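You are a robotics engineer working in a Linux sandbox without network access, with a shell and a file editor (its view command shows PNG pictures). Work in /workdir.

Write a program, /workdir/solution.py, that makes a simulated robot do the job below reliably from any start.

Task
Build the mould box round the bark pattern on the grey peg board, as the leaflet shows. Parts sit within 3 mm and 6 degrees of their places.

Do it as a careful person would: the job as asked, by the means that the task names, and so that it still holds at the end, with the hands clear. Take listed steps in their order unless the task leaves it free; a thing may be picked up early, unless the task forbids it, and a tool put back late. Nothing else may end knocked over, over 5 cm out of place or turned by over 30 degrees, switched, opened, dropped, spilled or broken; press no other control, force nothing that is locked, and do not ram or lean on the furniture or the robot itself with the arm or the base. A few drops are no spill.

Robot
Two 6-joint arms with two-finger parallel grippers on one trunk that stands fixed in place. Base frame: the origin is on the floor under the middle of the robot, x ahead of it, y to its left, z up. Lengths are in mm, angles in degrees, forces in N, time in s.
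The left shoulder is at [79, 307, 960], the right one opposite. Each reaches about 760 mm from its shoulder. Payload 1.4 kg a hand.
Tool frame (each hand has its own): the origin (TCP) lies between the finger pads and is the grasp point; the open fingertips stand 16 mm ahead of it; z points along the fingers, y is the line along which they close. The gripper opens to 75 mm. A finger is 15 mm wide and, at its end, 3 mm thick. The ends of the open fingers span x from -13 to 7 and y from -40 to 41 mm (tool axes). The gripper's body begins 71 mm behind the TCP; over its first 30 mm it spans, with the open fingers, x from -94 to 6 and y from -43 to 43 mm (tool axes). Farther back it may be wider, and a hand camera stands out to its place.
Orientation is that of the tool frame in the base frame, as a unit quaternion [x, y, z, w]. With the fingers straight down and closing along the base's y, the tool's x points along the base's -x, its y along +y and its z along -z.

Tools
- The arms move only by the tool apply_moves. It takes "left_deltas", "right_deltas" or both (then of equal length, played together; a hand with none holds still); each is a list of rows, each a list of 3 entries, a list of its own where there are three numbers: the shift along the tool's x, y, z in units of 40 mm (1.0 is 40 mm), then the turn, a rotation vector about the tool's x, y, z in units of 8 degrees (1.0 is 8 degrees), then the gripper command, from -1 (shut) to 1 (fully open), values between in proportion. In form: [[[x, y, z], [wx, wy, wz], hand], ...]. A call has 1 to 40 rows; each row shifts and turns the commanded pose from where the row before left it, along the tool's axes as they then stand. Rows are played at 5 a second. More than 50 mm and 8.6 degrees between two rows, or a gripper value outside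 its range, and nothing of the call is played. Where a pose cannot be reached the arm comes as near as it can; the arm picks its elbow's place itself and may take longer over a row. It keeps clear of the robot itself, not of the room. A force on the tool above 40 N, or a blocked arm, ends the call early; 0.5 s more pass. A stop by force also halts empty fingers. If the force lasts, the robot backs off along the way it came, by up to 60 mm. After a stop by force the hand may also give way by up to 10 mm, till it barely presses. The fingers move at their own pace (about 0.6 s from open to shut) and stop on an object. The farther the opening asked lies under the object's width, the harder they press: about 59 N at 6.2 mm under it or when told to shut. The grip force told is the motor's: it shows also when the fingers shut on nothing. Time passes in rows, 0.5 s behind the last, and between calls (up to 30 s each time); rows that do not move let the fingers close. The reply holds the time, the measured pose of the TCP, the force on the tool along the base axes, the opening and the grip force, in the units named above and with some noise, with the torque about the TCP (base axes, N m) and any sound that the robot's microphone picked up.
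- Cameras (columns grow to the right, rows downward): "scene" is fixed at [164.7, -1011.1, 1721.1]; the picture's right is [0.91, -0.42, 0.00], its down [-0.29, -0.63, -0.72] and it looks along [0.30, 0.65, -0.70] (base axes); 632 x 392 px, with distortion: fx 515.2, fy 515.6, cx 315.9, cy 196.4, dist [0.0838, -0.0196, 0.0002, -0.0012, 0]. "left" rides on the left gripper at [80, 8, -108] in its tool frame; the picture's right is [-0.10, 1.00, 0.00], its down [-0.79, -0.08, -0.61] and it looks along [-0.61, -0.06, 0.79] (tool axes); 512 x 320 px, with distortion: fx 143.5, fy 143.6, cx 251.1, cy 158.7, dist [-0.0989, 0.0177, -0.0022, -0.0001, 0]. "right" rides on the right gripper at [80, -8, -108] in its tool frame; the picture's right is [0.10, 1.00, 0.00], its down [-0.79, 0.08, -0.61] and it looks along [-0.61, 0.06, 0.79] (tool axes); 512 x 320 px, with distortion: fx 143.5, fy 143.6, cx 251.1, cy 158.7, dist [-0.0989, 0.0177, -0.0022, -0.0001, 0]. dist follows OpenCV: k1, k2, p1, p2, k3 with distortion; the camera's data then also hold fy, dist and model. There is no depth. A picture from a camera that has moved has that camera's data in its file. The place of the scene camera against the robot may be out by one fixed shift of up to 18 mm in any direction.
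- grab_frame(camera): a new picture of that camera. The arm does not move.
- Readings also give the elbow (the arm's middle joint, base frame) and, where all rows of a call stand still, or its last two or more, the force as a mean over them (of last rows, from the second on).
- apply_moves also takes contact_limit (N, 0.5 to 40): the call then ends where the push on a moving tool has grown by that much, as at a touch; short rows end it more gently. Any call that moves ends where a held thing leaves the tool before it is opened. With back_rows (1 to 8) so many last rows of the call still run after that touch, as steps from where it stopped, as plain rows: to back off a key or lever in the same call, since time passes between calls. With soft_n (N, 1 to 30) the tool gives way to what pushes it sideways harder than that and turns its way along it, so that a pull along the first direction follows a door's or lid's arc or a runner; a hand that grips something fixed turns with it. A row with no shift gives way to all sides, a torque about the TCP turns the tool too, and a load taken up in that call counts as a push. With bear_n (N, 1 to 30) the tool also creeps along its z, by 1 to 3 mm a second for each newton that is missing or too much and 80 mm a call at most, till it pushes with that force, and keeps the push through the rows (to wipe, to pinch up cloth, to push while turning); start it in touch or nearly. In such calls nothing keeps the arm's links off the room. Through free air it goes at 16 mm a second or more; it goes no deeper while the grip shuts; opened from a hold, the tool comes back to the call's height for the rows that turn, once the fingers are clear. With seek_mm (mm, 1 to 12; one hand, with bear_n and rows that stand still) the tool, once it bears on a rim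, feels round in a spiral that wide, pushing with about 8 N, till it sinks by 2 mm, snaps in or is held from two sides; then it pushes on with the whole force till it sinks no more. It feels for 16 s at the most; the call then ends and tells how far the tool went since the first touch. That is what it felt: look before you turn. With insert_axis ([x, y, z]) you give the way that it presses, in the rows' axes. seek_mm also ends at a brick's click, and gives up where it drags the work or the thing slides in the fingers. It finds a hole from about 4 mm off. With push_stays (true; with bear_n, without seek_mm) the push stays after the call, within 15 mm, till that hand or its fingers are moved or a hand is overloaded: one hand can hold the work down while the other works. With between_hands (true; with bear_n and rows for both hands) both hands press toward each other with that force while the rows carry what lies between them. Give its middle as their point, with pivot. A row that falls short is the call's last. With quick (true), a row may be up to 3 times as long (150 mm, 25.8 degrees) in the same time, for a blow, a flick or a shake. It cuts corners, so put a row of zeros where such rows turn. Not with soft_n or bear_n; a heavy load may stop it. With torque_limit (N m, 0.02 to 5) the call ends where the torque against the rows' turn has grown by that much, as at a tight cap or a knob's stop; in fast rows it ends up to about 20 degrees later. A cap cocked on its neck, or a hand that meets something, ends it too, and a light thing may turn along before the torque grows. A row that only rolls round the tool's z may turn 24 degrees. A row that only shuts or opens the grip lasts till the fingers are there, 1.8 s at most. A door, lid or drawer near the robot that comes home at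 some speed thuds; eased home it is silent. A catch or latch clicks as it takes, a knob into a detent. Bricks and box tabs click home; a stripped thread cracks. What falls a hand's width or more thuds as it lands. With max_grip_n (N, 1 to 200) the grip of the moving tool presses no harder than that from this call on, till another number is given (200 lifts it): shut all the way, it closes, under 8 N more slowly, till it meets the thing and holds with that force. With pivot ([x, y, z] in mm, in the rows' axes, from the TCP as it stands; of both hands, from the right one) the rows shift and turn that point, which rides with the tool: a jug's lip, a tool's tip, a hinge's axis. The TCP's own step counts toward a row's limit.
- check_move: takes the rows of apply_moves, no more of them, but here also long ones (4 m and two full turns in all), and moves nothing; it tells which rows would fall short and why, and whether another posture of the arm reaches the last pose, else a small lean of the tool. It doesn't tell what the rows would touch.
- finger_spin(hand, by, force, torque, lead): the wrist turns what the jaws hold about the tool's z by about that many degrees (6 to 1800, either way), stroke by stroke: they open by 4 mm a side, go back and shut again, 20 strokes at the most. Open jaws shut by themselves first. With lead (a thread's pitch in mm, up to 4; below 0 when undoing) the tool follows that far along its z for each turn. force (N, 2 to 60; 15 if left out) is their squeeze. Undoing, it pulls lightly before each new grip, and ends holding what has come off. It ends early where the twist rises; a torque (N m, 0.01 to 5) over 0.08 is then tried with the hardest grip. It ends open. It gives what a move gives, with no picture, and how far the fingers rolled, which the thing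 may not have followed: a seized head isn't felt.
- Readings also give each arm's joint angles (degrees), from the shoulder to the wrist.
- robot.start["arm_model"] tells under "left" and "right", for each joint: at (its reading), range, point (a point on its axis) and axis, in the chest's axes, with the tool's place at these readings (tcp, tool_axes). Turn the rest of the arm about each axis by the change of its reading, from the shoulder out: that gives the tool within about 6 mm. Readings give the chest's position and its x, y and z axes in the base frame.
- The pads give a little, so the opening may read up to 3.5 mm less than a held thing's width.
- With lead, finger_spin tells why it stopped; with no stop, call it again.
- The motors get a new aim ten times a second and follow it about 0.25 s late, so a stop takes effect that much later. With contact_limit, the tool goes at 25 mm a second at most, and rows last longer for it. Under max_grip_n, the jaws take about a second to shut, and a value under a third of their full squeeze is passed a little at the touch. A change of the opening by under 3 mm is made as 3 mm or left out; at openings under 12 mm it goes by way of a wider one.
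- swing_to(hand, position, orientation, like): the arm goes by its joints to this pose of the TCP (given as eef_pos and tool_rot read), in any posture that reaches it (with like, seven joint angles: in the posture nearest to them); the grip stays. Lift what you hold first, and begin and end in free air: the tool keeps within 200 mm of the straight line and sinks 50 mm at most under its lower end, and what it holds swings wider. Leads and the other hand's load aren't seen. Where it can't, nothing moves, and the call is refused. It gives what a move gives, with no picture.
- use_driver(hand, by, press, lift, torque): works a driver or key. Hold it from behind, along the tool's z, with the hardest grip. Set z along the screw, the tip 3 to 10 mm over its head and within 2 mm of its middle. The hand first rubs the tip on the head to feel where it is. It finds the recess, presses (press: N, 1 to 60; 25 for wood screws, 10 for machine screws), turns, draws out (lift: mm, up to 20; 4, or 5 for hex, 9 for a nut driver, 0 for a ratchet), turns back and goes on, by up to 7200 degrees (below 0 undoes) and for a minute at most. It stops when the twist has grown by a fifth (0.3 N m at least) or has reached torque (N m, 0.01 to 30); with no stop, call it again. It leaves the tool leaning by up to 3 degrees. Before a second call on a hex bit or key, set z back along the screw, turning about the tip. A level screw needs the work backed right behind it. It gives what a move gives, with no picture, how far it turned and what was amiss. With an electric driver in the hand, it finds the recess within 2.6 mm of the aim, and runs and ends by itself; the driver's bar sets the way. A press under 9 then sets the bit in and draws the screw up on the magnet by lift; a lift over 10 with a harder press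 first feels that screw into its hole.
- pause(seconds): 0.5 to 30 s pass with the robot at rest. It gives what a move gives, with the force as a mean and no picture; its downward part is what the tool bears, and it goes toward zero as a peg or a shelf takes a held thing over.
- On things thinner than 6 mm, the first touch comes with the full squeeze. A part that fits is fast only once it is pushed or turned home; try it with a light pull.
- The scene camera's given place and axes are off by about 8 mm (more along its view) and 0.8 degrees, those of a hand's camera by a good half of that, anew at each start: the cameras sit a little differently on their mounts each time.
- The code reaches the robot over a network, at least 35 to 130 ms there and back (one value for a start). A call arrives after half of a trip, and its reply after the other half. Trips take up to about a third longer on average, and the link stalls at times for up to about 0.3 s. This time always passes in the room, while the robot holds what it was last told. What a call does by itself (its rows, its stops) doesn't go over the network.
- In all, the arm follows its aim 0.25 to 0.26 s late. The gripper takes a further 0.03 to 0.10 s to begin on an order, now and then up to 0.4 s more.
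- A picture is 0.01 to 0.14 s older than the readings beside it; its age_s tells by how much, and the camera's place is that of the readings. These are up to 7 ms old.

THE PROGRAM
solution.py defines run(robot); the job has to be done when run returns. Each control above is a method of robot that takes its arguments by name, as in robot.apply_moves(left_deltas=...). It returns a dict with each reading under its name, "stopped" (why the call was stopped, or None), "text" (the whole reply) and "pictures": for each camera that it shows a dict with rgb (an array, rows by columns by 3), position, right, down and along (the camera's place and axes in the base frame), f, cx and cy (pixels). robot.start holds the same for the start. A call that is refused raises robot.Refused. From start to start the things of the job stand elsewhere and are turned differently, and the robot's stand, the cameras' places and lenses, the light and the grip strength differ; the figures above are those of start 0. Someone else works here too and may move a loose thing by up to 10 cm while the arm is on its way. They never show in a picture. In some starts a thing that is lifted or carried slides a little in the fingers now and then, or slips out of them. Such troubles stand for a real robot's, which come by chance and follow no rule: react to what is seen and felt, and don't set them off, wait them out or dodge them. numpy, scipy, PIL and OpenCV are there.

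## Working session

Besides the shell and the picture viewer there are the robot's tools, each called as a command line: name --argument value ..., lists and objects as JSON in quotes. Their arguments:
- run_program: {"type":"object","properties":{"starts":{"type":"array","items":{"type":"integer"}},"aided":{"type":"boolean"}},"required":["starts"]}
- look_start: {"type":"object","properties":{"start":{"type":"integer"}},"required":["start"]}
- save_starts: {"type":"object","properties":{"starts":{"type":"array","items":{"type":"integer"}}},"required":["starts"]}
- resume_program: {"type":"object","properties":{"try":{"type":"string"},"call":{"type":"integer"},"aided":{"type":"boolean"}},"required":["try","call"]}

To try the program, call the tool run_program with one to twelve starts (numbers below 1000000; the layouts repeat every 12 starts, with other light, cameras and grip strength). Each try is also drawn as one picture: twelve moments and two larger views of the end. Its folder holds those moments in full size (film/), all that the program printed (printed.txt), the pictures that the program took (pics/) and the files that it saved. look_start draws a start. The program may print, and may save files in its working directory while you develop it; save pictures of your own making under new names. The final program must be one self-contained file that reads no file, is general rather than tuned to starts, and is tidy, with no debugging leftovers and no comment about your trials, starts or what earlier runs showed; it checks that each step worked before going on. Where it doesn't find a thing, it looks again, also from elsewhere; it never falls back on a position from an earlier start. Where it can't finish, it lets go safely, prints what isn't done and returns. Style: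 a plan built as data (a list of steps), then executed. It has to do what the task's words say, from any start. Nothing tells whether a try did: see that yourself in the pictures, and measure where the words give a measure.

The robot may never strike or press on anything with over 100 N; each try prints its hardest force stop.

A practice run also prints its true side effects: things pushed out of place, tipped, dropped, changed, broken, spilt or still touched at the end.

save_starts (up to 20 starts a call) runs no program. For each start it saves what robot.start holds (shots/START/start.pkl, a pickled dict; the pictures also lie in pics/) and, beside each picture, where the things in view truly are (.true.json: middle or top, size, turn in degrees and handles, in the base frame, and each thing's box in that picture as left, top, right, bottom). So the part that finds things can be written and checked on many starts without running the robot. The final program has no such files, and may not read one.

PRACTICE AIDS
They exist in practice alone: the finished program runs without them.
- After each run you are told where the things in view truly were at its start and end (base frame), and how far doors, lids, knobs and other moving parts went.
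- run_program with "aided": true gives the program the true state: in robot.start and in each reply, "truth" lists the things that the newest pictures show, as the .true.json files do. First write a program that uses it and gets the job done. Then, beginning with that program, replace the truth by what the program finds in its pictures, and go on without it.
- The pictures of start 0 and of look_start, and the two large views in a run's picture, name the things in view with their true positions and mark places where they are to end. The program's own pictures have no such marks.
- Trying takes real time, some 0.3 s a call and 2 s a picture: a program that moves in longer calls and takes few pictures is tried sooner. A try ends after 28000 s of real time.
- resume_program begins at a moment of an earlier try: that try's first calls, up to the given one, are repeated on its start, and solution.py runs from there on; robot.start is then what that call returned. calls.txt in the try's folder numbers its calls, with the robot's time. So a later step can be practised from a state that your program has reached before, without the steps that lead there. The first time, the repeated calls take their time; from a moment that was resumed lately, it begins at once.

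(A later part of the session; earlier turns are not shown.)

```bash
cd /workdir && cat src/f_eyes.py src/g_planning.py
```

```text
# ------------------------------------------------------------------ following things

FAINT_FIT, GOOD_FIT, SURE_FIT = 0.36, 0.52, 0.58
TABLE_GRID = np.stack(np.meshgrid(np.arange(370, 700, 9.0), np.arange(-480, 250, 9.0), [0.0]), -1).reshape(-1, 3)


def on_table(shift, turn):
    """A covariance, in the table's axes, for something that slides and turns on it."""
    return np.diag(np.square([shift, shift, 0.05, 0.03, 0.03, turn]))


def in_hand(shift, turn):
    """A covariance, in the tool's axes, for something that slides and turns between the pads."""
    return np.diag(np.square([shift, 0.1, shift, 0.15, turn, 0.15]))


def seen_from(T, covariance):
    """A covariance given in some frame, in the frame T within it."""
    A = adjoint(inv(T))
    return A @ covariance @ A.T


class Eyes:
    """Takes pictures and keeps the world model in step with them."""

    def __init__(self, world):
        self.world, self.views, self.wood, self.finger_fits = world, [], {}, dict.fromkeys(SIDE, 0)

    def photograph(self, arm):
        world, view = self.world, arm.photograph()
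        world.begin(view)
        view.mask_hand(world.mount(arm.hand))
        view.balance(self.table_colour(view))
        if self.finger_fits[arm.hand] < 12 and arm.load is None and arm.opening > 25:
            fit = fit_pose(view, fingers_shape(arm.opening), world.relative(arm, view)[0], world.spread(arm, view),
                           mask=np.ones_like(view.free))
            if fit and fit.support > SURE_FIT and world.absorb(arm, view, fit):
                self.finger_fits[arm.hand] += 1
                view.mask_hand(world.mount(arm.hand))
        self.views = self.views[-40:] + [view]
        return view

    def table_colour(self, view):
        uv, seen = view.shows(apply(self.world.relative(None, view)[0], TABLE_GRID))
        colours = view.rgb[uv[seen, 1].astype(int), uv[seen, 0].astype(int)]
        r, g, b = colours.T
        colours = colours[(r > 1.05 * g) & (g > 1.12 * b) & (g > 0.74 * r)]
        if len(colours) > 100:
            light = colours.sum(1)
            self.wood[view.arm.hand] = np.median(colours[light >= np.percentile(light, 40)], 0)
        return self.wood.get(view.arm.hand, np.percentile(view.rgb.reshape(-1, 3), 80, axis=0))

    def slack(self, thing, amount):
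        """How a thing may have moved unseen, as a covariance in its own axes."""
        if isinstance(thing.parent, Arm):
            return seen_from(thing.local, in_hand(amount, amount))
        size = norm(thing.shape.high[:2] - thing.shape.low[:2])
        return seen_from(pose(turn=self.world.pose(thing)[:3, :3]), on_table(amount, amount * min(1.2, 70 / size)))

    def fit(self, view, thing, slack=0.0):
        """With slack, the thing is sought together with all that is seated on it."""
        world, shape, group = self.world, thing.shape, [thing]
        if slack:
            group += [rider for rider in world.riders(thing) if rider.seat is not None]
            shape = joined([(item.shape, world.relative(item, thing)[0]) for item in group])
        mask = view.free_between if thing is view.arm.load else None
        return fit_pose(view, shape, world.relative(thing, view)[0], world.spread(thing, view) + self.slack(thing, slack),
                        world.blockers(view, group), mask)

    def accept(self, view, thing, fit, slack=0.0):
        before = self.world.cover.copy()
        self.world.loosen(thing, self.slack(thing, slack))
        if self.world.absorb(thing, view, fit):
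            thing.misses = 0
            return True
        self.world.cover = before
        return False

    def track(self, view, thing, slacks=()):
        """True if the thing is seen about where it should be, False if not, None if the view cannot tell."""
        T = self.world.relative(thing, view)[0]
        if norm(apply(T, thing.shape.middle)) > 400 + norm(thing.shape.middle - thing.shape.low):
            return None
        first = self.fit(view, thing)
        if first is None or len(first.points) < 25:
            return None
        if first.support > GOOD_FIT and self.accept(view, thing, first):
            return True
        for slack in slacks:
            fit = self.fit(view, thing, slack)
            better = fit and (fit.support > first.support + 0.08 or first.support > GOOD_FIT)
            if better and len(fit.points) >= 25 and fit.support > GOOD_FIT and self.accept(view, thing, fit, slack):
                return True
        if first.support > FAINT_FIT and self.accept(view, thing, first):
            return True
        thing.misses += len(first.points) >= 60
        return False

    def look(self, arm, *focus):
        """Takes a picture and tells of each thing whether it shows; those in focus are also sought near by."""
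        view = self.photograph(arm)
        things = sorted((thing for thing in self.world.things if not thing.lost),
                        key=lambda thing: (thing.parent is not None, -norm(thing.shape.high - thing.shape.low)))
        return {thing: self.track(view, thing, (3, 9) if thing in focus or thing.misses and thing.seat is None else ())
                for thing in things}

    def bare(self, points):
        """Where the pictures show the bare table."""
        wood, shown = np.zeros(len(points)), np.zeros(len(points))
        for view in self.views:
            camera = self.world.pose(view)
            local = apply(inv(camera), points)
            uv, seen = view.shows(local)
            seen &= norm(local) < 2 * (camera[2, 3] - self.world.table)
            light, blue, red = sample(view.colour, uv[None])[0].T
            wood += seen & (light > 0.62) & (abs(blue) < 0.1) & (abs(red) < 0.07)
            shown += seen
        return (wood >= 2) & (wood > 0.3 * shown)


# -------------------------------------------------------------------------- planning


class Part:
    """How a kind of part is taken and seated.

    sites: (point, closing direction, width, how far the TCP stays back from the point, cost).
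    turn: the least turn about z that leaves it fit for its seat; grasps of one family differ only by such turns.
    depth: how far it sinks into its seat.  play: how closely the seat holds it.
    """

    def __init__(self, sites, turn, depth, play):
        grasps, families, self.turn, self.depth, self.play = [], {}, turn, depth, play
        for (point, closing, width, back, cost), side, angle in product(sites, (1, -1), range(0, 360, 5)):
            y = side * np.array(closing, float)
            z = twist(np.r_[0, 0, 0, y * angle])[:3, :3] @ unit(np.cross(y, UP if y[2] == 0 else X))
            grasp = pose(point - back * z, np.c_[np.cross(y, z), y, z])
            family = min(tuple(np.rint(rz(a) @ grasp[:3] * 97).ravel()) for a in range(0, 360, turn))
            grasps.append((grasp, width, cost, families.setdefault(family, len(families))))
        self.grasps, self.widths, self.costs, self.families = map(np.array, zip(*grasps))

    def alike(self, seat):
        return [seat @ pose(turn=rz(angle)) for angle in range(0, 360, self.turn)]


def pin_part(head):
    sites = [((0, 0, z), rz(a)[:, 1], head, 8, (z - 61) / 5) for z in (61, 63, 65) for a in range(0, 180, 15)]
    return Part(sites, 15, PIN_NECK, [1.2, 1.2, 1, 2, 2, 30])


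X, Y = (1, 0, 0), (0, 1, 0)
PARTS = {
    "pattern": Part([((0, 0, z), Y, 52, 16, z / 5 - 1) for z in (4.5, 6, 8)], 180, 8, [0.6, 0.6, 0.2, 0.3, 0.3, 1]),
    "post": Part([((0, 0, z), axis, 30, back, (z - 50 + back) / 10) for axis in (X, Y)
                  for z, back in ((50, 0), (57, 0), (57, 6))], 360, 22, [0.35, 0.35, 0.15, 0.25, 0.25, 1.3]),
    "notched wall": Part([((x, 0, z), Y, 9, 0, abs(x) / 30 + (z - 45) / 10)
                          for x, z in ((0, 45), (0, 50), (-22, 53), (22, 53))], 180, 66, [0.7, 0.4, 0.15, 0.5, 0.15, 0.5]),
    "long wall": Part([((x, 0, z), Y, 9, 0, abs(x) / 30 + (z - 47) / 10)
                       for x in (-25, 0, 25) for z in (47, 54)], 180, 66, [0.7, 0.4, 0.15, 0.5, 0.15, 0.4]),
    "bridge": Part([((x, 0, z), Y, 24, 10, abs(x) / 30 + z / 5 - 2) for x in (-50, -25, 0, 25, 50)
                    for z in (11, 13)], 180, 8, [1.2, 0.7, 0.3, 0.4, 0.2, 0.5]),
    "sprue pin": pin_part(21.5),
    "vent pin": pin_part(13.5),
}
ROOM_TO_TAKE, ROOM_TO_LEAVE, DETOUR = 22, 14, 6


@cache
def hand_points(hand, opening):
    """Points on the hand in the tool's frame, and the room each of them needs."""
    fingers = []
    for z in (16, 11, 5, -2, -10, -20, -30, -42, -56, -70):
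        thick = np.interp(-z, -FINGER_OUTER[:, 2], FINGER_OUTER[:, 1])
        for x, y in product(np.linspace(z - 20, 7, 3 + (20 - z) // 10), (0, thick)):
            fingers += [(x, side * (opening / 2 + y), z, 0 if z > -15 else 2) for side in (-1, 1)]
    body = np.r_[box_points([[-94, -48, -100], [6, 48, -71]], 14), box_points([[-74, -30, -200], [-14, 30, -100]], 20)]
    camera = apply(camera_mount(hand), [0, 0, -14])
    stalk = np.linspace(camera, [-14, 0, -140], 5)
    points = np.r_[fingers, np.c_[body, np.full(len(body), 7)], np.c_[stalk, [26, 14, 14, 14, 14]]]
    return points[:, :3], points[:, 3]


def distance(points, T, boxes):
    """How far each point lies outside the boxes of a shape at T."""
    local = apply(inv(T), points)[:, None]
    outside = np.maximum(boxes[:, 0] - local, local - boxes[:, 1])
    return (norm(np.maximum(outside, 0)) + np.minimum(outside.max(-1), 0)).min(1)


def posture_cost(arm, tools, rise):
    """How awkward tool poses are; endless where the arm cannot get there from the rise above."""
    above = tools.copy()
    above[..., 2, 3] += rise
    margin = np.minimum(arm.margin(tools), arm.margin(above))
    pitch = np.arctan2(-tools[..., 2, 0], -tools[..., 2, 2]) / DEG
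    cost = np.where(pitch > 15, (pitch - 15) / 25, (15 - pitch) / 18) ** 2 + 12 / np.maximum(margin, 1)
    return np.where((margin > 3) & (tools[..., 2, 2] < -0.4), cost, np.inf)


@dataclass
class Move:
    """One grasp of a thing by one arm, and the pose that it takes the thing to."""
    cost: float
    thing: Thing = None
    arm: Arm = None
    grasp: np.ndarray = None
    width: float = None
    family: int = None
    target: np.ndarray = None
    seats: bool = False


NO_MOVE = Move(99)


def cheapest(moves):
    return min(moves + [NO_MOVE], key=lambda move: move.cost)


class Planner:
    """Chooses grasps; where no single one serves, the part is set down and taken anew."""

    def __init__(self, world, arms, bare):
        self.world, self.arms, self.table, self.bare = world, arms, world.table, bare
        self.standing = [(thing, world.pose(thing)) for thing in world.things
                         if not thing.lost and not isinstance(thing.parent, Arm)]
        self.free_spots = cache(self.free_spots)

    def with_parts(self, kind_and_poses):
        """A planner for the time when these parts stand there too."""
        planner = copy(self)
        planner.standing = self.standing + [(Thing(kind, None), T) for kind, T in kind_and_poses]
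        return planner

    def crowding(self, move, T, spare):
        """The cost of the little room round the hand as it comes down on the thing at T."""
        tool = T @ move.grasp
        points, needs = hand_points(move.arm.hand, min(move.width + spare, FULL_OPENING))
        points, needs = np.concatenate([apply(raised(tool, rise), points) for rise in (0, 22)]), np.tile(needs, 2)
        room = points[:, 2] - needs - self.table
        low = room < 125
        points, needs, room = points[low], needs[low], room.min()
        for thing, place in [(move.thing, T)] + [item for item in self.standing if item[0] is not move.thing]:
            if room > 2 and len(points) and norm(place[:2, 3] - tool[:2, 3]) < 280:
                room = min(room, (distance(points, place, thing.shape.boxes) - needs).min() + 3 * (place is T))
        return np.inf if room < 2 else 5 / min(room, 10) - 0.5

    def grasps(self, thing, T, rise, spare):
        """The grasps of a thing at T that an arm reaches with room to spare, the best first."""
        part, moves = PARTS[thing.kind], []
        for arm in self.arms:
            costs = posture_cost(arm, T @ part.grasps, rise) + part.costs / 2
            moves += [Move(costs[g], thing, arm, part.grasps[g], part.widths[g], part.families[g])
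                      for g in np.argsort(costs)[:350] if costs[g] < 14]
        for move in moves:
            move.cost += self.crowding(move, T, spare)
        return sorted((move for move in moves if move.cost < np.inf), key=lambda move: move.cost)

    def takes(self, thing):
        return self.grasps(thing, self.world.pose(thing), 30, ROOM_TO_TAKE)

    def leaves(self, thing, seat):
        return self.grasps(thing, seat, PARTS[thing.kind].depth + 10, ROOM_TO_LEAVE)

    def route(self, takes, leaves, seat):
        """The best first move from these ways to take a thing to these ways to seat it."""
        if not takes or not leaves:
            return NO_MOVE
        best = {(leave.arm, leave.family): leave for leave in reversed(leaves)}
        moves = [replace(take, cost=take.cost + leave.cost, target=seat @ leave.grasp @ inv(take.grasp), seats=True)
                 for take in takes if (leave := best.get((take.arm, take.family)))]
        if cheapest(moves).cost > takes[0].cost + leaves[0].cost + DETOUR:
            moves += self.detours(takes[:40], leaves[:40])
        return cheapest(moves)

    def next_move(self, things, seats):
        """Pairs things of one kind with open seats, and begins with the pair that the others would hinder most."""
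        takes, leaves = [self.takes(thing) for thing in things], [self.leaves(things[0], seat) for seat in seats]
        moves = [[self.route(take, leave, seat) for leave, seat in zip(leaves, seats)] for take in takes]
        ranked = []
        for t, s in zip(*linear_sum_assignment([[move.cost for move in row] for row in moves])):
            if moves[t][s] is not NO_MOVE:
                later = self.with_parts([(things[t].kind, seat) for seat in seats if seat is not seats[s]])
                before = takes[t][0].cost + leaves[s][0].cost
                after = cheapest(later.takes(things[t])).cost + cheapest(later.leaves(things[t], seats[s])).cost
                ranked.append((before - after + moves[t][s].cost / 10, moves[t][s]))
        if not ranked:
            raise Failure(f"no grasp brings the {things[0].kind} to its place")
        return min(ranked, key=lambda item: item[0])[1]

    def onward(self, held, seats, may_seat):
        """Where a thing can go as it is held: to one of the seats, or else to the table for a new grasp."""
        part = PARTS[held.thing.kind]
        move = cheapest([replace(held, target=T, seats=True, cost=self.crowding(held, T, ROOM_TO_LEAVE)
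                                 + posture_cost(held.arm, T @ held.grasp, part.depth + 10))
                         for seat in seats for T in part.alike(seat) if may_seat])
        leaves = sorted((leave for seat in seats for leave in self.leaves(held.thing, seat)), key=lambda leave: leave.cost)
        return move if move.cost < 16 or not leaves else cheapest(self.detours([held], leaves[:40]))

    def detours(self, takes, leaves):
        """Good first moves by way of a free spot on the table."""
        places, costs = self.free_spots(takes[0].thing.kind)
        there, onward = (np.array([move.cost + posture_cost(move.arm, places @ move.grasp, 35) for move in moves])
                         for moves in (takes, leaves))
        total, moves = there.min(0) + onward.min(0) + costs, []
        for k in np.argsort(total)[:1500]:
            if len(moves) > 30 or total[k] == np.inf:
                break
            take, leave = takes[there[:, k].argmin()], leaves[onward[:, k].argmin()]
            cost = (total[k] + self.crowding(take, places[k], ROOM_TO_LEAVE)
                    + self.crowding(replace(leave, thing=take.thing), places[k], ROOM_TO_TAKE))
            moves += [replace(take, cost=cost + DETOUR - 2, target=places[k])] * bool(cost < np.inf)
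        return moves

    def free_spots(self, kind):
        """Poses on the table with room round a part, and the cost of that room."""
        grid = np.stack(np.meshgrid(np.arange(260, 640, 10.0), np.arange(-420, 260, 10.0), [self.table]), -1)[:, :, 0]
        points = grid.reshape(-1, 3)
        free = self.bare(points)
        for thing, T in self.standing:
            free &= np.min([distance(points + z * UP, T, thing.shape.boxes) for z in (8, 30)], 0) > 6
        room = 10 * cv2.distanceTransform(np.pad(free.reshape(grid.shape[:2]), 1).astype(np.uint8), cv2.DIST_L2, 5)
        places = np.array([pose(p, rz(yaw)) for p in grid[::2, ::2][room[1:-1:2, 1:-1:2] > 20] for yaw in range(0, 360, 15)])
        if not len(places):
            return np.zeros((0, 4, 4)), np.zeros(0)
        body = np.einsum("kij,nj->kni", places[:, :2, :3], SHAPES[kind].skin[::3]) + places[:, None, :2, 3]
        cells = np.clip(np.rint((body - grid[0, 0, :2]) / 10).astype(int) + 1, 0, np.array(room.shape[::-1]) - 1)
        gap = room[cells[..., 1], cells[..., 0]].min(1)
        return places[gap > 15], 40 / gap[gap > 15]
```

```bash
cd /workdir && cat src/j_job.py x/aided.py x/dbg.py build.sh show.py
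```

```text
# --------------------------------------------------------------------------- the job


@dataclass
class Step:
    """Put parts of one kind, in any order, at these poses in the frame of the base."""
    name: str
    kind: str
    base: str
    seats: list


BRIDGE_Z = BOARD_TOP + NOTCH_BOTTOM - LUG
PLAN = [
    Step("the bark pattern on its pins", "pattern", "board", [pose([0, 0, BOARD_TOP])]),
    Step("the four posts on their pegs", "post", "board",
         [pose([*peg, BOARD_TOP], rz(90 * k)) for k, peg in enumerate(PEGS)]),
    Step("the notched walls in the grooves", "notched wall", "board", [pose([x, 0, BOARD_TOP], rz(90)) for x in (-70, 70)]),
    Step("the long walls in the grooves", "long wall", "board", [pose([0, y, BOARD_TOP]) for y in (-50, 50)]),
    Step("the bridge in the notches", "bridge", "board", [pose([0, 0, BRIDGE_Z])]),
    Step("the sprue pin in the red hole", "sprue pin", "bridge", [pose([SPRUE_HOLE, 0, 22.5 - PIN_NECK])]),
    Step("the vent pin in the yellow hole", "vent pin", "bridge", [pose([VENT_HOLE, 0, 21 - PIN_NECK])]),
]

PARK = {"right": pose([250, -400, 1030], downward(0, 15)), "left": pose([260, 340, 1030], downward(0, 15))}
SURVEY = {"right": [(320, -130, 950, 10, 0), (390, -40, 950, 75, 15), (500, -130, 940, -15, 22), (580, -290, 940, 10, 28),
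                    (380, -280, 950, 50, 0), (320, -480, 950, -10, 0), (500, -490, 940, -35, 22), (410, -230, 940, -70, 15)],
          "left": [(330, 110, 950, -10, 0), (390, 30, 950, -85, 15), (520, 80, 940, -10, 28), (540, 230, 950, -10, 24),
                   (350, 250, 960, -30, 0), (410, 160, 950, 50, 15)]}
SEARCH = [(0, 0)] * 3 + [(1, 0), (-1, 0), (0, 1), (0, -1), (1.5, 1.5), (-1.5, -1.5), (1.5, -1.5), (-1.5, 1.5)]
SQUEEZE = np.diag(np.square([0, 0.3, 0, 0.4, 0, 0.4]))
MOST_TROUBLES = 25


class Builder:
    def __init__(self, robot):
        self.world = World()
        self.eyes = Eyes(self.world)
        self.arms = [Arm(robot, self.world, hand) for hand in SIDE]
        self.active, self.held, self.jams = None, None, 0

    def the(self, kind):
        return self.world.of_kind(kind)[0]

    def planner(self):
        return Planner(self.world, self.arms, self.eyes.bare)

    # ---- moving about

    def headroom(self, arm):
        """A function of the tool's pose: how far the hand and its load are above everything else."""
        world = self.world
        top = max([apply(world.pose(thing), thing.shape.corners)[:, 2].max() for thing in world.things
                   if thing is not arm.load] + [world.table + 75])
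        points, needs = hand_points(arm.hand, FULL_OPENING)
        load = apply(arm.load.local, arm.load.shape.corners) if arm.load else points
        return lambda tool: min((apply(tool, points)[:, 2] - needs).min(), apply(tool, load)[:, 2].min()) - top - 22

    def rise(self, arm):
        missing = -self.headroom(arm)(arm.tool)
        if missing > 4:
            arm.line(arm.eased(raised(arm.tool, missing)))

    def travel(self, arm, goal):
        """Brings the hand over the goal, above everything, with the other arm out of the way."""
        if self.active not in (None, arm):
            self.park(self.active)
        self.active, room = arm, self.headroom(arm)
        self.rise(arm)
        arm.swing(arm.eased(raised(goal, max(0, -room(goal)))), room)

    def park(self, arm):
        self.rise(arm)
        arm.swing(PARK[arm.hand], self.headroom(arm))
        self.active = None

    def survey(self):
        for arm in self.arms:
            arm.swing(PARK[arm.hand])
        for arm in self.arms:
            for x, y, z, yaw, pitch in SURVEY[arm.hand]:
                self.travel(arm, pose([x, y, z], downward(yaw, pitch)))
                self.eyes.look(arm)

    # ---- taking and seating

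    def expect(self, arm, *things):
        seen = self.eyes.look(arm, self.the("board"), *things)
        for thing in things:
            if seen[thing] is False:
                thing.lost = thing is not arm.load
                raise Failure(f"the {thing.kind} is not where it was")

    def pick(self, move):
        arm, thing, grasp, world = move.arm, move.thing, move.grasp, self.world
        arm.grip = min(1.0, 2 * (move.width + ROOM_TO_TAKE) / FULL_OPENING - 1)
        self.travel(arm, world.pose(thing) @ grasp)
        self.expect(arm, thing)
        arm.line(arm.eased(raised(world.pose(thing) @ grasp, 36)))
        self.expect(arm, thing)
        arm.line(raised(world.pose(thing) @ grasp, 2), step=10)
        arm.settle(world.pose(thing) @ grasp, within=0.9)
        arm.open_to(0)
        if not move.width - 4.5 < arm.opening < move.width + 2:
            arm.open_to(move.width + ROOM_TO_TAKE)
            thing.lost = True
            raise Failure(f"the fingers did not close on the {thing.kind}")
        self.hold(move)
        arm.line(raised(arm.tool, 36), step=6)
        self.expect(arm, thing)

    def hold(self, move):
        """Notes a thing as held: the pads centre it and line it up; the rest stays as it stood."""
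        arm, thing = move.arm, move.thing
        off = untwist(self.world.relative(thing, arm)[0] @ move.grasp) * [1, 0, 1, 0, 1, 0]
        local = twist(off) @ inv(move.grasp)
        self.world.put(thing, arm.tool @ local, seen_from(local, in_hand(1.0, 0.9) + SQUEEZE), arm)
        arm.load, self.held, self.jams = thing, move, 0

    def release(self, arm, parent=None):
        thing, world = arm.load, self.world
        arm.relax()
        T = world.pose(thing)
        arm.open_to(arm.opening + ROOM_TO_LEAVE)
        arm.load = self.held = None
        world.put(thing, T, [1, 1, 1.5, 0.7, 0.7, 1.2], parent)
        arm.line(arm.eased(raised(arm.tool, 40)), step=8)

    def insert(self, arm, base, seat):
        """Lowers the held part into a seat of the base; where it meets the rim, it looks and aims anew."""
        thing, world = arm.load, self.world
        mouth = PARTS[thing.kind].depth

        def tool(height, aside=(0, 0)):
            return world.pose(base) @ shifted(seat, [*aside, height]) @ inv(thing.local)

        def sinks_to(height, aside):
            arm.line(tool(height, aside), step=4, learn=False)
            return (inv(seat) @ world.relative(thing, base)[0])[2, 3] < max(height + 6, 3.5)

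        self.travel(arm, tool(mouth + 10))
        self.expect(arm, thing, base)
        for aside in SEARCH:
            arm.line(tool(mouth + 7, aside), step=8)
            self.expect(arm, thing, base)
            arm.line(tool(mouth + 4, aside), step=8)
            arm.settle(tool(mouth + 4, aside), thing.local[:3, 3])
            went_in = all(sinks_to(height, aside) for height in [mouth - d for d in (11, 26) if d < mouth] + [-9])
            world.loosen(self.the("board"), on_table(0.4, 0.2))
            world.loosen(thing, self.eyes.slack(thing, 0.5))
            if went_in:
                return
            self.eyes.look(arm, thing, self.the("board"))
            arm.relax()
        self.jams += 1
        raise Failure(f"the {thing.kind} does not go in")

    def set_down(self, arm, target):
        thing = arm.load
        self.travel(arm, target @ inv(thing.local))
        self.expect(arm, thing)
        arm.line(raised(target @ inv(thing.local), 6), step=10)
        arm.settle(raised(target @ inv(thing.local), 5), thing.local[:3, 3], within=1.0)
        arm.line(raised(target @ inv(thing.local), -5), step=3, learn=False)
        self.release(arm)
        self.expect(arm, thing)

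    def seat(self, arm, base, seat):
        thing = arm.load
        self.insert(arm, base, seat)
        self.release(arm, base)
        self.expect(arm, thing)
        off = untwist(inv(seat) @ self.world.relative(thing, base)[0] @ pose(thing.shape.middle)) - [*thing.shape.middle, 0, 0, 0]
        if norm(off[:3]) > 3.5 or norm(off[3:5]) > 5 or abs(off[5]) > 5 + PARTS[thing.kind].play[5]:
            raise Failure(f"the {thing.kind} does not sit right")
        self.world.fasten(thing, seat, PARTS[thing.kind].play)

    def open_seats(self, step):
        taken = [thing.seat for thing in self.world.of_kind(step.kind) if thing.seat is not None]
        return [seat for seat in step.seats if not any(norm(seat[:3, 3] - other[:3, 3]) < 5 for other in taken)]

    def advance(self, step):
        """Makes one move toward the end of a step."""
        world, base = self.world, self.the(step.base)
        planned = world.pose(base)
        seats = [planned @ seat for seat in self.open_seats(step)]
        if self.held:
            move = self.planner().onward(replace(self.held, cost=0, grasp=inv(self.held.thing.local)), seats, not self.jams)
        else:
            move = self.planner().next_move([thing for thing in world.of_kind(step.kind) if thing.seat is None], seats)
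            self.pick(move)
        if move.seats:
            self.seat(move.arm, base, inv(planned) @ move.target)
        else:
            self.set_down(move.arm, move.target)


def run(robot):
    global TAP
    TAP=Tap(robot);b=Builder(TAP);w=b.world
    def seed(s,v,arm):
        for t in (TAP.truth or [])+robot.start['truth']:
            k=KIND.get(t['name']);T=pose([*t['centre'][:2],t['foot_top_z'][0]-740+w.table],rz(t['yaw']))
            if k and len(PICS)<=14 and not any(norm(w.pose(o)[:2,3]-T[:2,3])<30 for o in w.of_kind(k)) and len(w.of_kind(k))<{'post':4,'long wall':2,'notched wall':2}.get(k,1): w.add(k,T,[1.5,1.5,.2,.1,.1,1])
    wrap(Eyes,'photograph',after=seed)
    try:
        b.survey();bad=0
        for step in PLAN:
            while b.open_seats(step):
                try: b.advance(step)
                except Failure as f:
                    log('FAILURE',f);print(f);bad+=1
                    if bad>3: raise
                    a=b.active;a.anchor()
                    if a.load and a.opening<b.held.width-5: a.load.lost=True;w.put(a.load,w.pose(a.load),[1]*6);a.load.lost=True;a.load=b.held=None;a.open_to(60)
                    b.rise(a);b.eyes.look(a)
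                    for o in w.things:
                        if o.lost:
                            c=[t for t in TAP.truth if KIND.get(t['name'])==o.kind];t=min(c,key=lambda t:norm(np.array(t['centre'])-w.pose(o)[:3,3]));log('truth',t)
                            assert t['tilt']<5
                            w.put(o,pose([*t['centre'][:2],t['foot_top_z'][0]-740+w.table],rz(t['yaw'])),[2,2,.3,.2,.2,1.5])
        b.park(b.active)
    except Exception: print(traceback.format_exc()[-500:])
    report(b)


# ======== development only
import pickle,time,traceback
np.set_printoptions(precision=1,suppress=True,linewidth=170)
KIND={'peg board':'board','corner post':'post','long mould wall':'long wall','notched mould wall':'notched wall','bark pattern':'pattern','wooden bridge':'bridge','sprue pin':'sprue pin','vent pin':'vent pin','pin block':'pin block','wall rack':'rack'}
class Tap:
    def __init__(s,r): s.r=r;s.start=r.start;s.Refused=r.Refused;s.n=0;s.pics=[];s.truth=None;s.last=None;s.clock=0
    def __getattr__(s,name):
        def f(**k):
            o=getattr(s.r,name)(**k);s.n+=1
            if name=='grab_frame': s.truth=o.get('truth');s.pic=o['pictures'][k['camera']]
            else:
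                s.last=o;s.clock=o.get('clock',0)
                x=[l for l in o['text'].split('\n') if 'sound' in l or 'heard' in l or 'click' in l or 'thud' in l]
                if x or o['stopped']: log('   !!',o['stopped'],x)
            return o
        return f
TAP=None;LOGF=open('debug.txt','w');PICS=[]
def log(*a): print('[%d %ds]'%(TAP.n,TAP.clock),*a,file=LOGF,flush=True)
def wrap(cls,name,before=None,after=None):
    f=getattr(cls,name)
    def g(s,*a,**k):
        if before: before(s,*a,**k)
        r=f(s,*a,**k)
        if after: after(s,r,*a,**k)
        return r
    setattr(cls,name,g)
def short(t): return t.kind.replace(' wall','W').replace(' pin','')+str(t.slot.start//6-18)
FITS={}
def _keep(thing,r,slack): FITS[thing]=(r.support,slack,len(r.points),r.points.uv.astype(np.float16),r.weights>0.3)
wrap(Eyes,'fit',after=lambda s,r,view,thing,slack=0.0:r is not None and not slack and _keep(thing,r,0))
wrap(Eyes,'accept',after=lambda s,r,view,thing,fit,slack=0.0:r and _keep(thing,fit,slack))
def _photo(s,v,arm):
    FITS.clear();p=dict(TAP.pic);p['rgb']=cv2.imencode('.png',p['rgb'])[1]
    PICS.append(dict(h=arm.hand,pic=p,joints=v.joints,lag=v.lag,opening=v.opening,truth=TAP.truth,call=TAP.n,load=arm.load and arm.load.kind))
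wrap(Eyes,'photograph',after=_photo)
def _look(s,r,arm,*a,**k):
    w=s.world;PICS[-1]['fits']=[(t.kind,)+f for t,f in FITS.items()];PICS[-1]['world']=[(t.kind,w.relative(t,s.views[-1])[0],t.lost) for t in w.things];PICS[-1]['camera']=w.pose(s.views[-1]);PICS[-1]['table']=w.table;PICS[-1]['mount']=w.mount(arm.hand)
    x=' '.join('%s%s:%.2f%s'%('' if ok else '*',short(t),FITS[t][0],'/s%d'%FITS[t][1] if FITS[t][1] else '') for t,ok in r.items() if ok is not None and t in FITS and(not ok or FITS[t][1] or t is arm.load or t.kind=='board'))
    log('  pic',len(PICS)-1,arm.hand,x,('inhand %s'%untwist(arm.load.local@GRASP[0])) if arm.load else '')
    if arm.load and TAP.truth:
        c=[t for t in TAP.truth if KIND.get(t['name'])==arm.load.kind];b=[t for t in TAP.truth if t['name']=='peg board']
        if c and b:
            t=min(c,key=lambda t:norm(np.array(t['centre'])-w.pose(arm.load)[:3,3]));B=pose([*b[0]['centre'][:2],740],rz(b[0]['yaw']));E=w.relative(arm.load,w.of_kind('board')[0])[0]
            log('      rel est',apply(E,[0,0,t['size'][2]/2]),'true',apply(inv(B),t['centre']),'tilt',t['tilt'],'yaw %.1f %.0f'%(heading(E[:3,0]),wrapped(t['yaw']-b[0]['yaw'])))
wrap(Eyes,'look',after=_look)
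GRASP=[EYE]
def _pick(s,m):
    G=m.grasp;GRASP[0]=G;tl=s.world.pose(m.thing)@G
    log('PICK',short(m.thing),m.arm.hand,s.world.pose(m.thing)[:3,3],'pitch %.0f'%np.degrees(np.arctan2(-tl[2,0],-tl[2,2])),'tcp',G[:3,3],'cost %.1f'%m.cost,'->',None if m.target is None else m.target[:3,3],'seat' if m.seats else 'stage')
wrap(Builder,'pick',before=_pick)
wrap(Builder,'hold',after=lambda s,r,m:log('  hold',m.arm.opening,untwist(m.thing.local@m.grasp)))
def _settle(s,r,goal,point=(0,0,0),**k): log('  settled',apply(s.tool,point)-apply(goal,point),'rot',untwist(inv(goal)@s.tool)[3:])
wrap(Arm,'settle',after=_settle)
MOVES=[]
def _send(s,cmds,rest=0,**k): MOVES.append([s.hand,TAP.n,s.joints.copy(),s.command.copy(),np.array(cmds),rest,s.play.copy(),s.load and s.load.kind])
def _sent(s,r,cmds,rest=0,**k): MOVES[-1]+=[s.joints.copy(),s.command.copy()]
wrap(Arm,'send',before=_send,after=_sent)
def _fasten(s,t,seat,play): log('  seated',short(t),untwist(inv(seat)@s.relative(t,t.parent)[0]))
wrap(World,'fasten',before=_fasten)
def _line(s,r,goal,**k):
    if k.get('learn') is False: log('  pressed',s.tool[:3,3]-goal[:3,3],'lag',s.lag,'F',TAP.last[s.hand+'_force'],'open',s.opening)
wrap(Arm,'line',after=_line)
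def report(b):
    for t in b.world.things:
        if isinstance(t.parent,Thing):
            E=b.world.relative(t,b.the('board'))[0];log('  on board',short(t),E[:3,3],'yaw %.1f tilt %.1f'%(heading(E[:3,0]),angle_between(E[:3,2],UP)))
    log('table %.1f'%b.world.table);pickle.dump(PICS,open('pics.pkl','wb'));pickle.dump(MOVES,open('moves.pkl','wb'))
#!/bin/bash
# usage: build.sh [extra files]
cd /workdir; cat src/*.py "$@" > solution.py; python3 -c "import ast;ast.parse(open('solution.py').read())"; wc -l solution.py
"""show.py RUN i[:kind[:n]] ... : pictures of a run with the logged fits"""
from dev import *
def load(run):
    d=sorted(glob.glob(f'/workdir/runs/{run}*'))[0]
    P=pickle.load(open(d+'/pics.pkl','rb'))
    for e in P:
        if e['pic']['rgb'].ndim<3: e['pic']['rgb']=cv2.imdecode(e['pic']['rgb'],1)
    return P
def mkview(e):
    a=FakeArm(e['h']);a.joints,a.lag,a.opening,a.load=e['joints'],e['lag'],e['opening'],None
    return View(e['pic'],a)
def zoom(e,c,w,size=480,dots=True,gam=.8,model=False):
    k=size/w;M=np.array([[k,0,size/2-k*c[0]],[0,k,size/2-k*c[1]]]);im=cv2.warpAffine(e['pic']['rgb'][...,::-1].astype(np.float32),M,(size,size),flags=cv2.INTER_CUBIC)
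    im=np.ascontiguousarray((255*np.clip(im/max(np.percentile(im,99.5),1),0,1)**gam).astype(np.uint8))
    if dots:
        for f in e.get('fits',[]):
            for u,ok in zip(f[4].astype(float),f[5]): cv2.circle(im,tuple(int(round(a)) for a in M@[*u,1]),1 if k>3 else 0,(0,255,0) if ok else (255,0,255),-1)
    return im
def full(e,k=1.25):
    im=cv2.resize(e['pic']['rgb'][...,::-1],None,fx=k,fy=k,interpolation=cv2.INTER_CUBIC).astype(np.float32)
    im=np.ascontiguousarray((255*np.clip(im/max(np.percentile(im,99.5),1),0,1)**.8).astype(np.uint8))
    for f in e.get('fits',[]):
        for u,ok in zip(f[4].astype(float),f[5]): cv2.circle(im,tuple(int(round(a)) for a in (u+.5)*k-.5),0,(0,255,0) if ok else (255,0,255),-1)
    return im
if __name__=='__main__':
    P=load(sys.argv[1]);ims=[]
    for a in sys.argv[2:]:
        a=a.split(':');e=P[int(a[0])]
        if len(a)==1: ims.append(lab(full(e),a[0]));continue
        if a[1][0].isdigit():
            x,y,w=map(float,a[1].split(','));ims+=[lab(zoom(e,(x,y),w,420,d),a[0]) for d in ((0,1) if len(a)==2 else (int(a[2]),))];continue
        fs=[f for f in e['fits'] if f[0].startswith(a[1])];fs.sort(key=lambda f:-f[3]);f=fs[int(a[2]) if len(a)>2 else 0];uv=f[4].astype(float)
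        ims+=[lab(zoom(e,(uv.min(0)+uv.max(0))/2,(uv.max(0)-uv.min(0)).max()+24,420,d),'%s %.2f'%(a[0],f[1])) for d in (0,1)]
    mont(ims,2 if max(i.shape[1] for i in ims)>500 else 4 if len(ims)>3 else len(ims))
```

```bash
cd /workdir && ls runs/014_start13; grep -n "FAILURE\|PICK\|!!\|seated" runs/014_start13/debug.txt | cut -c1-220; echo; tail -60 runs/014_start13/debug.txt | cut -c1-200
```

```text
calls.txt
debug.txt
film
film.png
moves.pkl
pics
pics.pkl
printed.txt
solution.py
15:[48 65s] PICK pattern9 right [362.1  96.5 738. ] pitch 15 tcp [-4.1  0.  23.5] cost 1.8 -> [ 388.8 -176.5  759.8] seat
29:[76 102s]   seated pattern9 [ 0.6  0.2  0.7 -0.1 -0.7  0.2]
30:[76 102s] PICK post1 right [ 486.9 -412.4  739.4] pitch 15 tcp [ 0.  0. 50.] cost 0.6 -> [ 335.8 -108.6  761.2] seat
45:[108 144s]   seated post1 [-1.9 -0.3 -0.4 -0.4  0.2  0.1]
46:[108 144s] PICK post4 right [ 628.9 -300.2  739.3] pitch 30 tcp [ 0.  0. 50.] cost 1.4 -> [ 442.2 -243.9  760.9] seat
61:[144 192s]   seated post4 [ 0.7 -0.6  1.2 -0.1 -0.1  0.1]
62:[144 192s] PICK post2 right [ 584.6 -528.6  739.4] pitch 30 tcp [ 0.  0. 50.] cost 1.5 -> [ 307.7 -204.5  761.4] seat
77:[176 237s]   seated post2 [-0.5 -0.3  2.   0.2 -0.9 -0.2]
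78:[176 237s] PICK post3 right [626.8 -70.7 738.8] pitch 40 tcp [ 0.  0. 50.] cost 3.2 -> [ 470.5 -148.6  761. ] seat
93:[207 275s]   seated post3 [-0.3 -1.4 -0.1 -0.5 -0.1 -0.4]
94:[207 275s] PICK notchedW6 left [549.7 156.2 745.8] pitch 25 tcp [ 0.  0. 45.] cost 1.4 -> [ 321.9 -157.   761.5] seat
110:[243 323s]   seated notchedW6 [0.1 0.5 0.6 0.3 0.1 0.4]
111:[243 323s] PICK notchedW8 right [559.1  56.2 745. ] pitch 40 tcp [ 0.  0. 45.] cost 3.5 -> [ 456.5 -196.4  760.8] seat
127:[279 373s]   seated notchedW8 [ 3.   0.1 -0.2  0.3 -0.9 -0.3]
128:[279 373s] PICK longW5 left [545.1 206.2 745.5] pitch 30 tcp [ 0.  0. 47.] cost 1.6 -> [ 403.6 -128.2  760.8] seat
144:[309 412s]   seated longW5 [ 3.1  0.3  1.8  0.3 -1.3  0.2]
145:[309 412s] PICK longW7 right [554.4 106.1 744.9] pitch 50 tcp [ 0.  0. 47.] cost 4.9 -> [ 375.3 -224.6  760.9] seat
161:[337 453s] FAILURE the long wall does not sit right
163:[340 456s] PICK longW7 right [ 377.8 -225.7  764.7] pitch 17 tcp [ 0.  0. 47.] cost 0.6 -> [ 374.3 -224.   760.6] seat
200:[409 526s] FAILURE the long wall is not where it was
205:[415 531s] FAILURE the long wall is not where it was
210:[421 535s] FAILURE the long wall is not where it was

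[337 453s]   pic 67 right board0:0.91 
[337 453s] FAILURE the long wall does not sit right
[340 456s]   pic 68 right board0:0.88 
[340 456s] PICK longW7 right [ 377.8 -225.7  764.7] pitch 17 tcp [ 0.  0. 47.] cost 0.6 -> [ 374.3 -224.   760.6] seat
[343 459s]   pic 69 right board0:0.85 longW7:0.70/s3 
[345 461s]   pic 70 right board0:0.74 
[346 463s]   settled [-0.1  0.6  1.4] rot [-0.2 -0.1  0.2]
[347 464s]   hold 8.1 [-0.1  0.   1.2  0.   0.2  0. ]
[349 466s]   pic 71 right board0:0.52 longW7:0.52 inhand [-3.4 -0.   0.5  0.3  1.7 -0.7]
[349 466s]       rel est [ -4.2 -50.   91.7] true [ -0.5 -49.   86. ] tilt 0 yaw 0.4 -1
[353 469s]   pic 72 right board0:0.80 longW7:0.58 inhand [-3.4  0.   0.5  0.2  1.7 -0.7]
[353 469s]       rel est [  0.8 -49.1 141.7] true [  4.6 -48.6 135. ] tilt 1 yaw -0.1 -1
[355 471s]   pic 73 right board0:0.79 longW7:0.56 inhand [-1.8 -0.1 -0.6 -0.   3.1 -1. ]
[355 471s]       rel est [ -3.  -51.1 126.5] true [  2.  -50.4 120. ] tilt 1 yaw 0.3 -1
[368 485s]   settled [-2.8 -0.2 -2.3] rot [ 0.5 -0.2 -0.3]
[369 486s]   pressed [-2.6  0.6 -3.7] lag [-0.5  0.4 -0.6 -5.9  0.3  0.3] F [-7.0, -0.2, 0.6] open 8.1
[370 487s]   pressed [-3.4  1.  -3.4] lag [ 0.1  0.4 -0.5 -5.3  1.4  0.8] F [-1.5, 0.2, 3.3] open 8.1
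[371 491s]   pressed [-3.2  0.9 14.8] lag [-0.   3.   0.9 -8.6  1.6  1. ] F [-3.8, -0.3, 17.4] open 8.1
[372 491s]   pic 74 right board0:0.60 longW7:0.68/s3 *pattern9:0.36 inhand [-1.9 -0.1  2.7  0.2  6.  -0.7]
[372 491s]       rel est [ -4.2 -50.1  55.8] true [  1.7 -49.4  53. ] tilt 0 yaw 0.2 -1
[375 494s]   pic 75 right board0:0.85 longW7:0.53 inhand [-0.9 -0.2  2.   0.   6.2 -0.8]
[375 494s]       rel est [ -0.9 -51.1 127.1] true [  6.1 -50.3 124. ] tilt 4 yaw -0.5 -2
[382 502s]   settled [0.1 0.6 1.1] rot [-0.1 -0.3 -0.1]
[383 503s]   pressed [ 2.9  1.1 10.3] lag [-0.2  1.5  1.1 -1.4 -0.3 -0.2] F [-1.5, 1.3, 8.6] open 8.1
[384 503s]   pic 76 right board0:0.82 longW7:0.65/s9 inhand [-2.5 -0.4 -8.4 -0.6 -0.3 -0.7]
[384 503s]       rel est [  2.1 -48.1 128.6] true [  9.4 -47.2 115. ] tilt 5 yaw 0.0 -1
[387 506s]   pic 77 right board0:0.81 longW7:0.73 inhand [ -2.6  -0.7 -10.8  -1.   -1.4  -0.5]
[387 506s]       rel est [  6.3 -47.6 136.9] true [ 12.3 -46.4 120. ] tilt 1 yaw -0.2 -1
[396 516s]   settled [ 0.5 -0.1 -0.7] rot [-0.5  0.2  0.1]
[397 517s]   pressed [ 0.1 -0.7  9.6] lag [ 0.1  2.4  1.6 -2.4  0.2  0.5] F [-1.8, 1.2, 12.9] open 8.1
[398 517s]   pic 78 right board0:0.85 longW7:0.45 inhand [ -2.5  -0.9 -10.4  -1.2  -1.3  -0.3]
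[398 517s]       rel est [ -0.1 -50.4 117.3] true [ 11.2 -49.9 103. ] tilt 19 yaw 0.0 -1
[401 519s]   pic 79 right board0:0.86 longW7:0.44 inhand [ -2.3  -0.9 -10.   -1.4  -1.   -0.1]
[401 519s]       rel est [ -1.5 -50.6 121.8] true [ 10.2 -50.1 108. ] tilt 19 yaw -0.0 -1
[404 523s]   settled [0.3 0.1 0.1] rot [ 0.  -0.4  0.2]
[405 524s]   pressed [ 0.1 -0.1  8.8] lag [-0.2  2.3  1.4 -2.5 -0.4 -0.3] F [-0.4, 1.5, 12.0] open 8.1
[406 524s]   pic 80 right board0:0.86 longW7:0.44 inhand [-1.3 -0.9 -9.7 -1.4 -0.2 -0.1]
[406 524s]       rel est [  0.4 -50.4 116.6] true [ 13.4 -50.3 103. ] tilt 20 yaw -0.2 -1
[409 526s]   pic 81 right board0:0.85 *longW7:0.34 inhand [-1.3 -0.9 -9.7 -1.4 -0.2 -0.1]
[409 526s]       rel est [ -0.8 -51.3 124.6] true [ 12.4 -50.5 111. ] tilt 20 yaw -0.2 -1
[409 526s] FAILURE the long wall is not where it was
[412 529s]   pic 82 right board0:0.81 *longW7:0.31 inhand [-1.3 -0.9 -9.7 -1.4 -0.2 -0.1]
[412 529s]       rel est [ -1.  -51.2 142.1] true [ 12.4 -50.5 129. ] tilt 20 yaw -0.2 -1
[415 531s]   pic 83 right board0:0.84 *longW7:0.34 inhand [-1.3 -0.9 -9.7 -1.4 -0.2 -0.1]
[415 531s]       rel est [ -1.4 -50.2 135.9] true [ 11.2 -49.9 122. ] tilt 20 yaw -0.0 0
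[415 531s] FAILURE the long wall is not where it was
[418 533s]   pic 84 right board0:0.82 *longW7:0.32 inhand [-1.3 -0.9 -9.7 -1.4 -0.2 -0.1]
[418 533s]       rel est [ -1.3 -49.9 141.5] true [ 11.2 -49.9 128. ] tilt 20 yaw 0.1 0
[421 535s]   pic 85 right board0:0.83 *longW7:0.30 inhand [-1.3 -0.9 -9.7 -1.4 -0.2 -0.1]
[421 535s]       rel est [  0.6 -49.2 143.4] true [ 14.1 -49.  130. ] tilt 21 yaw 0.1 -1
[421 535s] FAILURE the long wall is not where it was
[421 535s]   on board post1 [-70.1  51.   21.9] yaw -90.3 tilt 0.3
[421 535s]   on board post2 [-69.8 -49.8  22.4] yaw 0.2 tilt 0.2
[421 535s]   on board post3 [70.9 50.3 22. ] yaw 179.3 tilt 0.4
[421 535s]   on board post4 [ 70.4 -50.   22.5] yaw 90.0 tilt 0.4
[421 535s]   on board longW5 [ 1.3 50.5 22.5] yaw -0.1 tilt 0.3
[421 535s]   on board notchedW6 [-69.8   0.7  23. ] yaw -89.8 tilt 0.3
[421 535s]   on board notchedW8 [71.   0.3 22.2] yaw 90.1 tilt 0.6
[421 535s]   on board pattern9 [ 0.2  0.5 22.8] yaw 0.5 tilt 0.5
[421 535s] table 738.4
```

```bash
cd /workdir && sed -n 110,162p runs/014_start13/debug.txt | cut -c1-200; python3 show.py 014_start13 66 67 70 71 
```

```text
[243 323s]   seated notchedW6 [0.1 0.5 0.6 0.3 0.1 0.4]
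[243 323s] PICK notchedW8 right [559.1  56.2 745. ] pitch 40 tcp [ 0.  0. 45.] cost 3.5 -> [ 456.5 -196.4  760.8] seat
[249 336s]   pic 50 right  
[251 338s]   pic 51 right  
[259 347s]   settled [0.1 0.6 3.2] rot [ 0.1 -0.6 -0.2]
[260 348s]   hold 8.1 [ 3.  -0.   2.5  0.   0.8  0. ]
[262 350s]   pic 52 right notchedW8:0.64 inhand [1.  0.  2.7 0.3 0.5 0.1]
[262 350s]       rel est [ 96.1 270.4  67.5] true [ 96.6 269.   66. ] tilt 1 yaw 21.5 21
[266 356s]   pic 53 right board0:0.85 notchedW8:0.62 inhand [0.8 0.  2.7 0.3 0.4 0.1]
[266 356s]       rel est [ 71.1   1.1 149.8] true [ 70.9  -0.5 148. ] tilt 1 yaw 89.9 90
[268 358s]   pic 54 right board0:0.85 notchedW8:0.59 inhand [0.7 0.1 2.7 0.3 0.4 0.2]
[268 358s]       rel est [ 69.2  -0.6 126.7] true [ 69.2  -2.  125. ] tilt 0 yaw 90.0 90
[272 362s]   settled [-0.3 -0.4  2.1] rot [ 0.3  0.1 -0.2]
[273 364s]   pressed [0.2 0.7 2.6] lag [-0.2  0.6  0.4 -0.7 -0.6 -0.1] F [0.8, 0.5, 0.9] open 8.1
[274 365s]   pressed [ 0.1  0.7 -0.8] lag [-0.2  0.6  0.1 -0.2 -0.5 -0.1] F [0.5, 0.5, 2.5] open 8.1
[275 369s]   pressed [1.2 0.9 9.8] lag [-0.1  1.7  0.8 -1.8  0.8 -0. ] F [-0.4, -0.2, 6.4] open 8.1
[279 373s]   pic 55 right board0:0.85 
[279 373s]   seated notchedW8 [ 3.   0.1 -0.2  0.3 -0.9 -0.3]
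[279 373s] PICK longW5 left [545.1 206.2 745.5] pitch 30 tcp [ 0.  0. 47.] cost 1.6 -> [ 403.6 -128.2  760.8] seat
[285 382s]   pic 56 left  
[287 383s]   pic 57 left  
[288 385s]   settled [-0.6  0.3  2.8] rot [-0.1  0.2 -0.1]
[289 387s]   hold 8.1 [ 0.2  0.   1.3  0.  -0.1  0. ]
[291 389s]   pic 58 left longW5:0.78 inhand [-0.1 -0.   1.8  0.1 -0.7 -0.1]
[291 389s]       rel est [ 40.  409.4  67.6] true [ 40.8 409.1  66. ] tilt 1 yaw 21.1 21
[295 394s]   pic 59 left board0:0.76 longW5:0.70 inhand [-0.2  0.1  2.  -0.  -0.5 -0.2]
[295 394s]       rel est [ -0.1  48.7 143.3] true [ -0.7  49.7 142. ] tilt 1 yaw 0.1 0
[297 396s]   pic 60 left board0:0.80 longW5:0.70 inhand [-0.2  0.1  2.  -0.1 -0.6 -0.1]
[297 396s]       rel est [ -0.3  51.1 124.8] true [ -0.  51. 123.] tilt 1 yaw 0.4 0
[302 402s]   settled [-0.1 -0.2 -0.3] rot [ 0.2  0.2 -0.1]
[303 403s]   pressed [-0.3  0.3 -2.9] lag [-0.1  0.8 -0.2  0.3 -0.2 -0.2] F [-0.9, 1.6, 0.9] open 8.1
[304 404s]   pressed [ 0.8  1.5 -3.2] lag [-0.2  0.9 -0.1  0.2 -0.2 -0.1] F [0.9, -1.2, 1.2] open 8.1
[305 407s]   pressed [ 1.4 -0.2 11.1] lag [-0.1  2.1  0.7 -1.   0.4 -0.1] F [1.6, -3.2, 6.9] open 8.1
[309 412s]   pic 61 left board0:0.82 
[309 412s]   seated longW5 [ 3.1  0.3  1.8  0.3 -1.3  0.2]
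[309 412s] PICK longW7 right [554.4 106.1 744.9] pitch 50 tcp [ 0.  0. 47.] cost 4.9 -> [ 375.3 -224.6  760.9] seat
[315 425s]   pic 62 right  
[317 426s]   pic 63 right  
[318 428s]   settled [0.2 0.3 3.7] rot [-0.2 -0.3  0.2]
[319 429s]   hold 8.1 [-0.2  0.   0.3 -0.  -0.1  0. ]
[321 431s]   pic 64 right longW7:0.60 inhand [-1.3  0.   0.6  0.1  0.   0.3]
[321 431s]       rel est [ 75.5 315.6  64.5] true [ 78.5 313.8  63. ] tilt 2 yaw 21.8 22
[325 438s]   pic 65 right board0:0.86 longW7:0.57 inhand [-1.5  0.1  0.7  0.2  0.   0.2]
[325 438s]       rel est [  0.3 -49.7 145.8] true [ -0.5 -49.  144. ] tilt 0 yaw 0.1 0
[327 440s]   pic 66 right board0:0.88 longW7:0.56 *post3:0.33 inhand [-1.6  0.1  0.9  0.3  0.   0.1]
[327 440s]       rel est [ -1.2 -52.  121.2] true [ -1.9 -51.5 120. ] tilt 1 yaw -0.3 0
[330 443s]   settled [ 0.2 -0.5  0. ] rot [-0.1 -0.2  0.1]
[331 444s]   pressed [ 0.5 -0.2  1.6] lag [ 0.2  0.6  0.2 -0.9  0.5  0.1] F [0.7, 0.4, 2.4] open 8.1
[332 446s]   pressed [0.8 0.3 0.4] lag [ 0.2  0.5  0.5 -1.1 -0.3  0.2] F [0.6, -0.8, 2.2] open 8.1
[333 449s]   pressed [2.7 0.3 9.8] lag [-0.   2.4  0.4 -1.5 -1.3  0.6] F [-5.0, -1.0, 14.4] open 8.1
[337 453s]   pic 67 right board0:0.91 
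[337 453s] FAILURE the long wall does not sit right
[340 456s]   pic 68 right board0:0.88 
```

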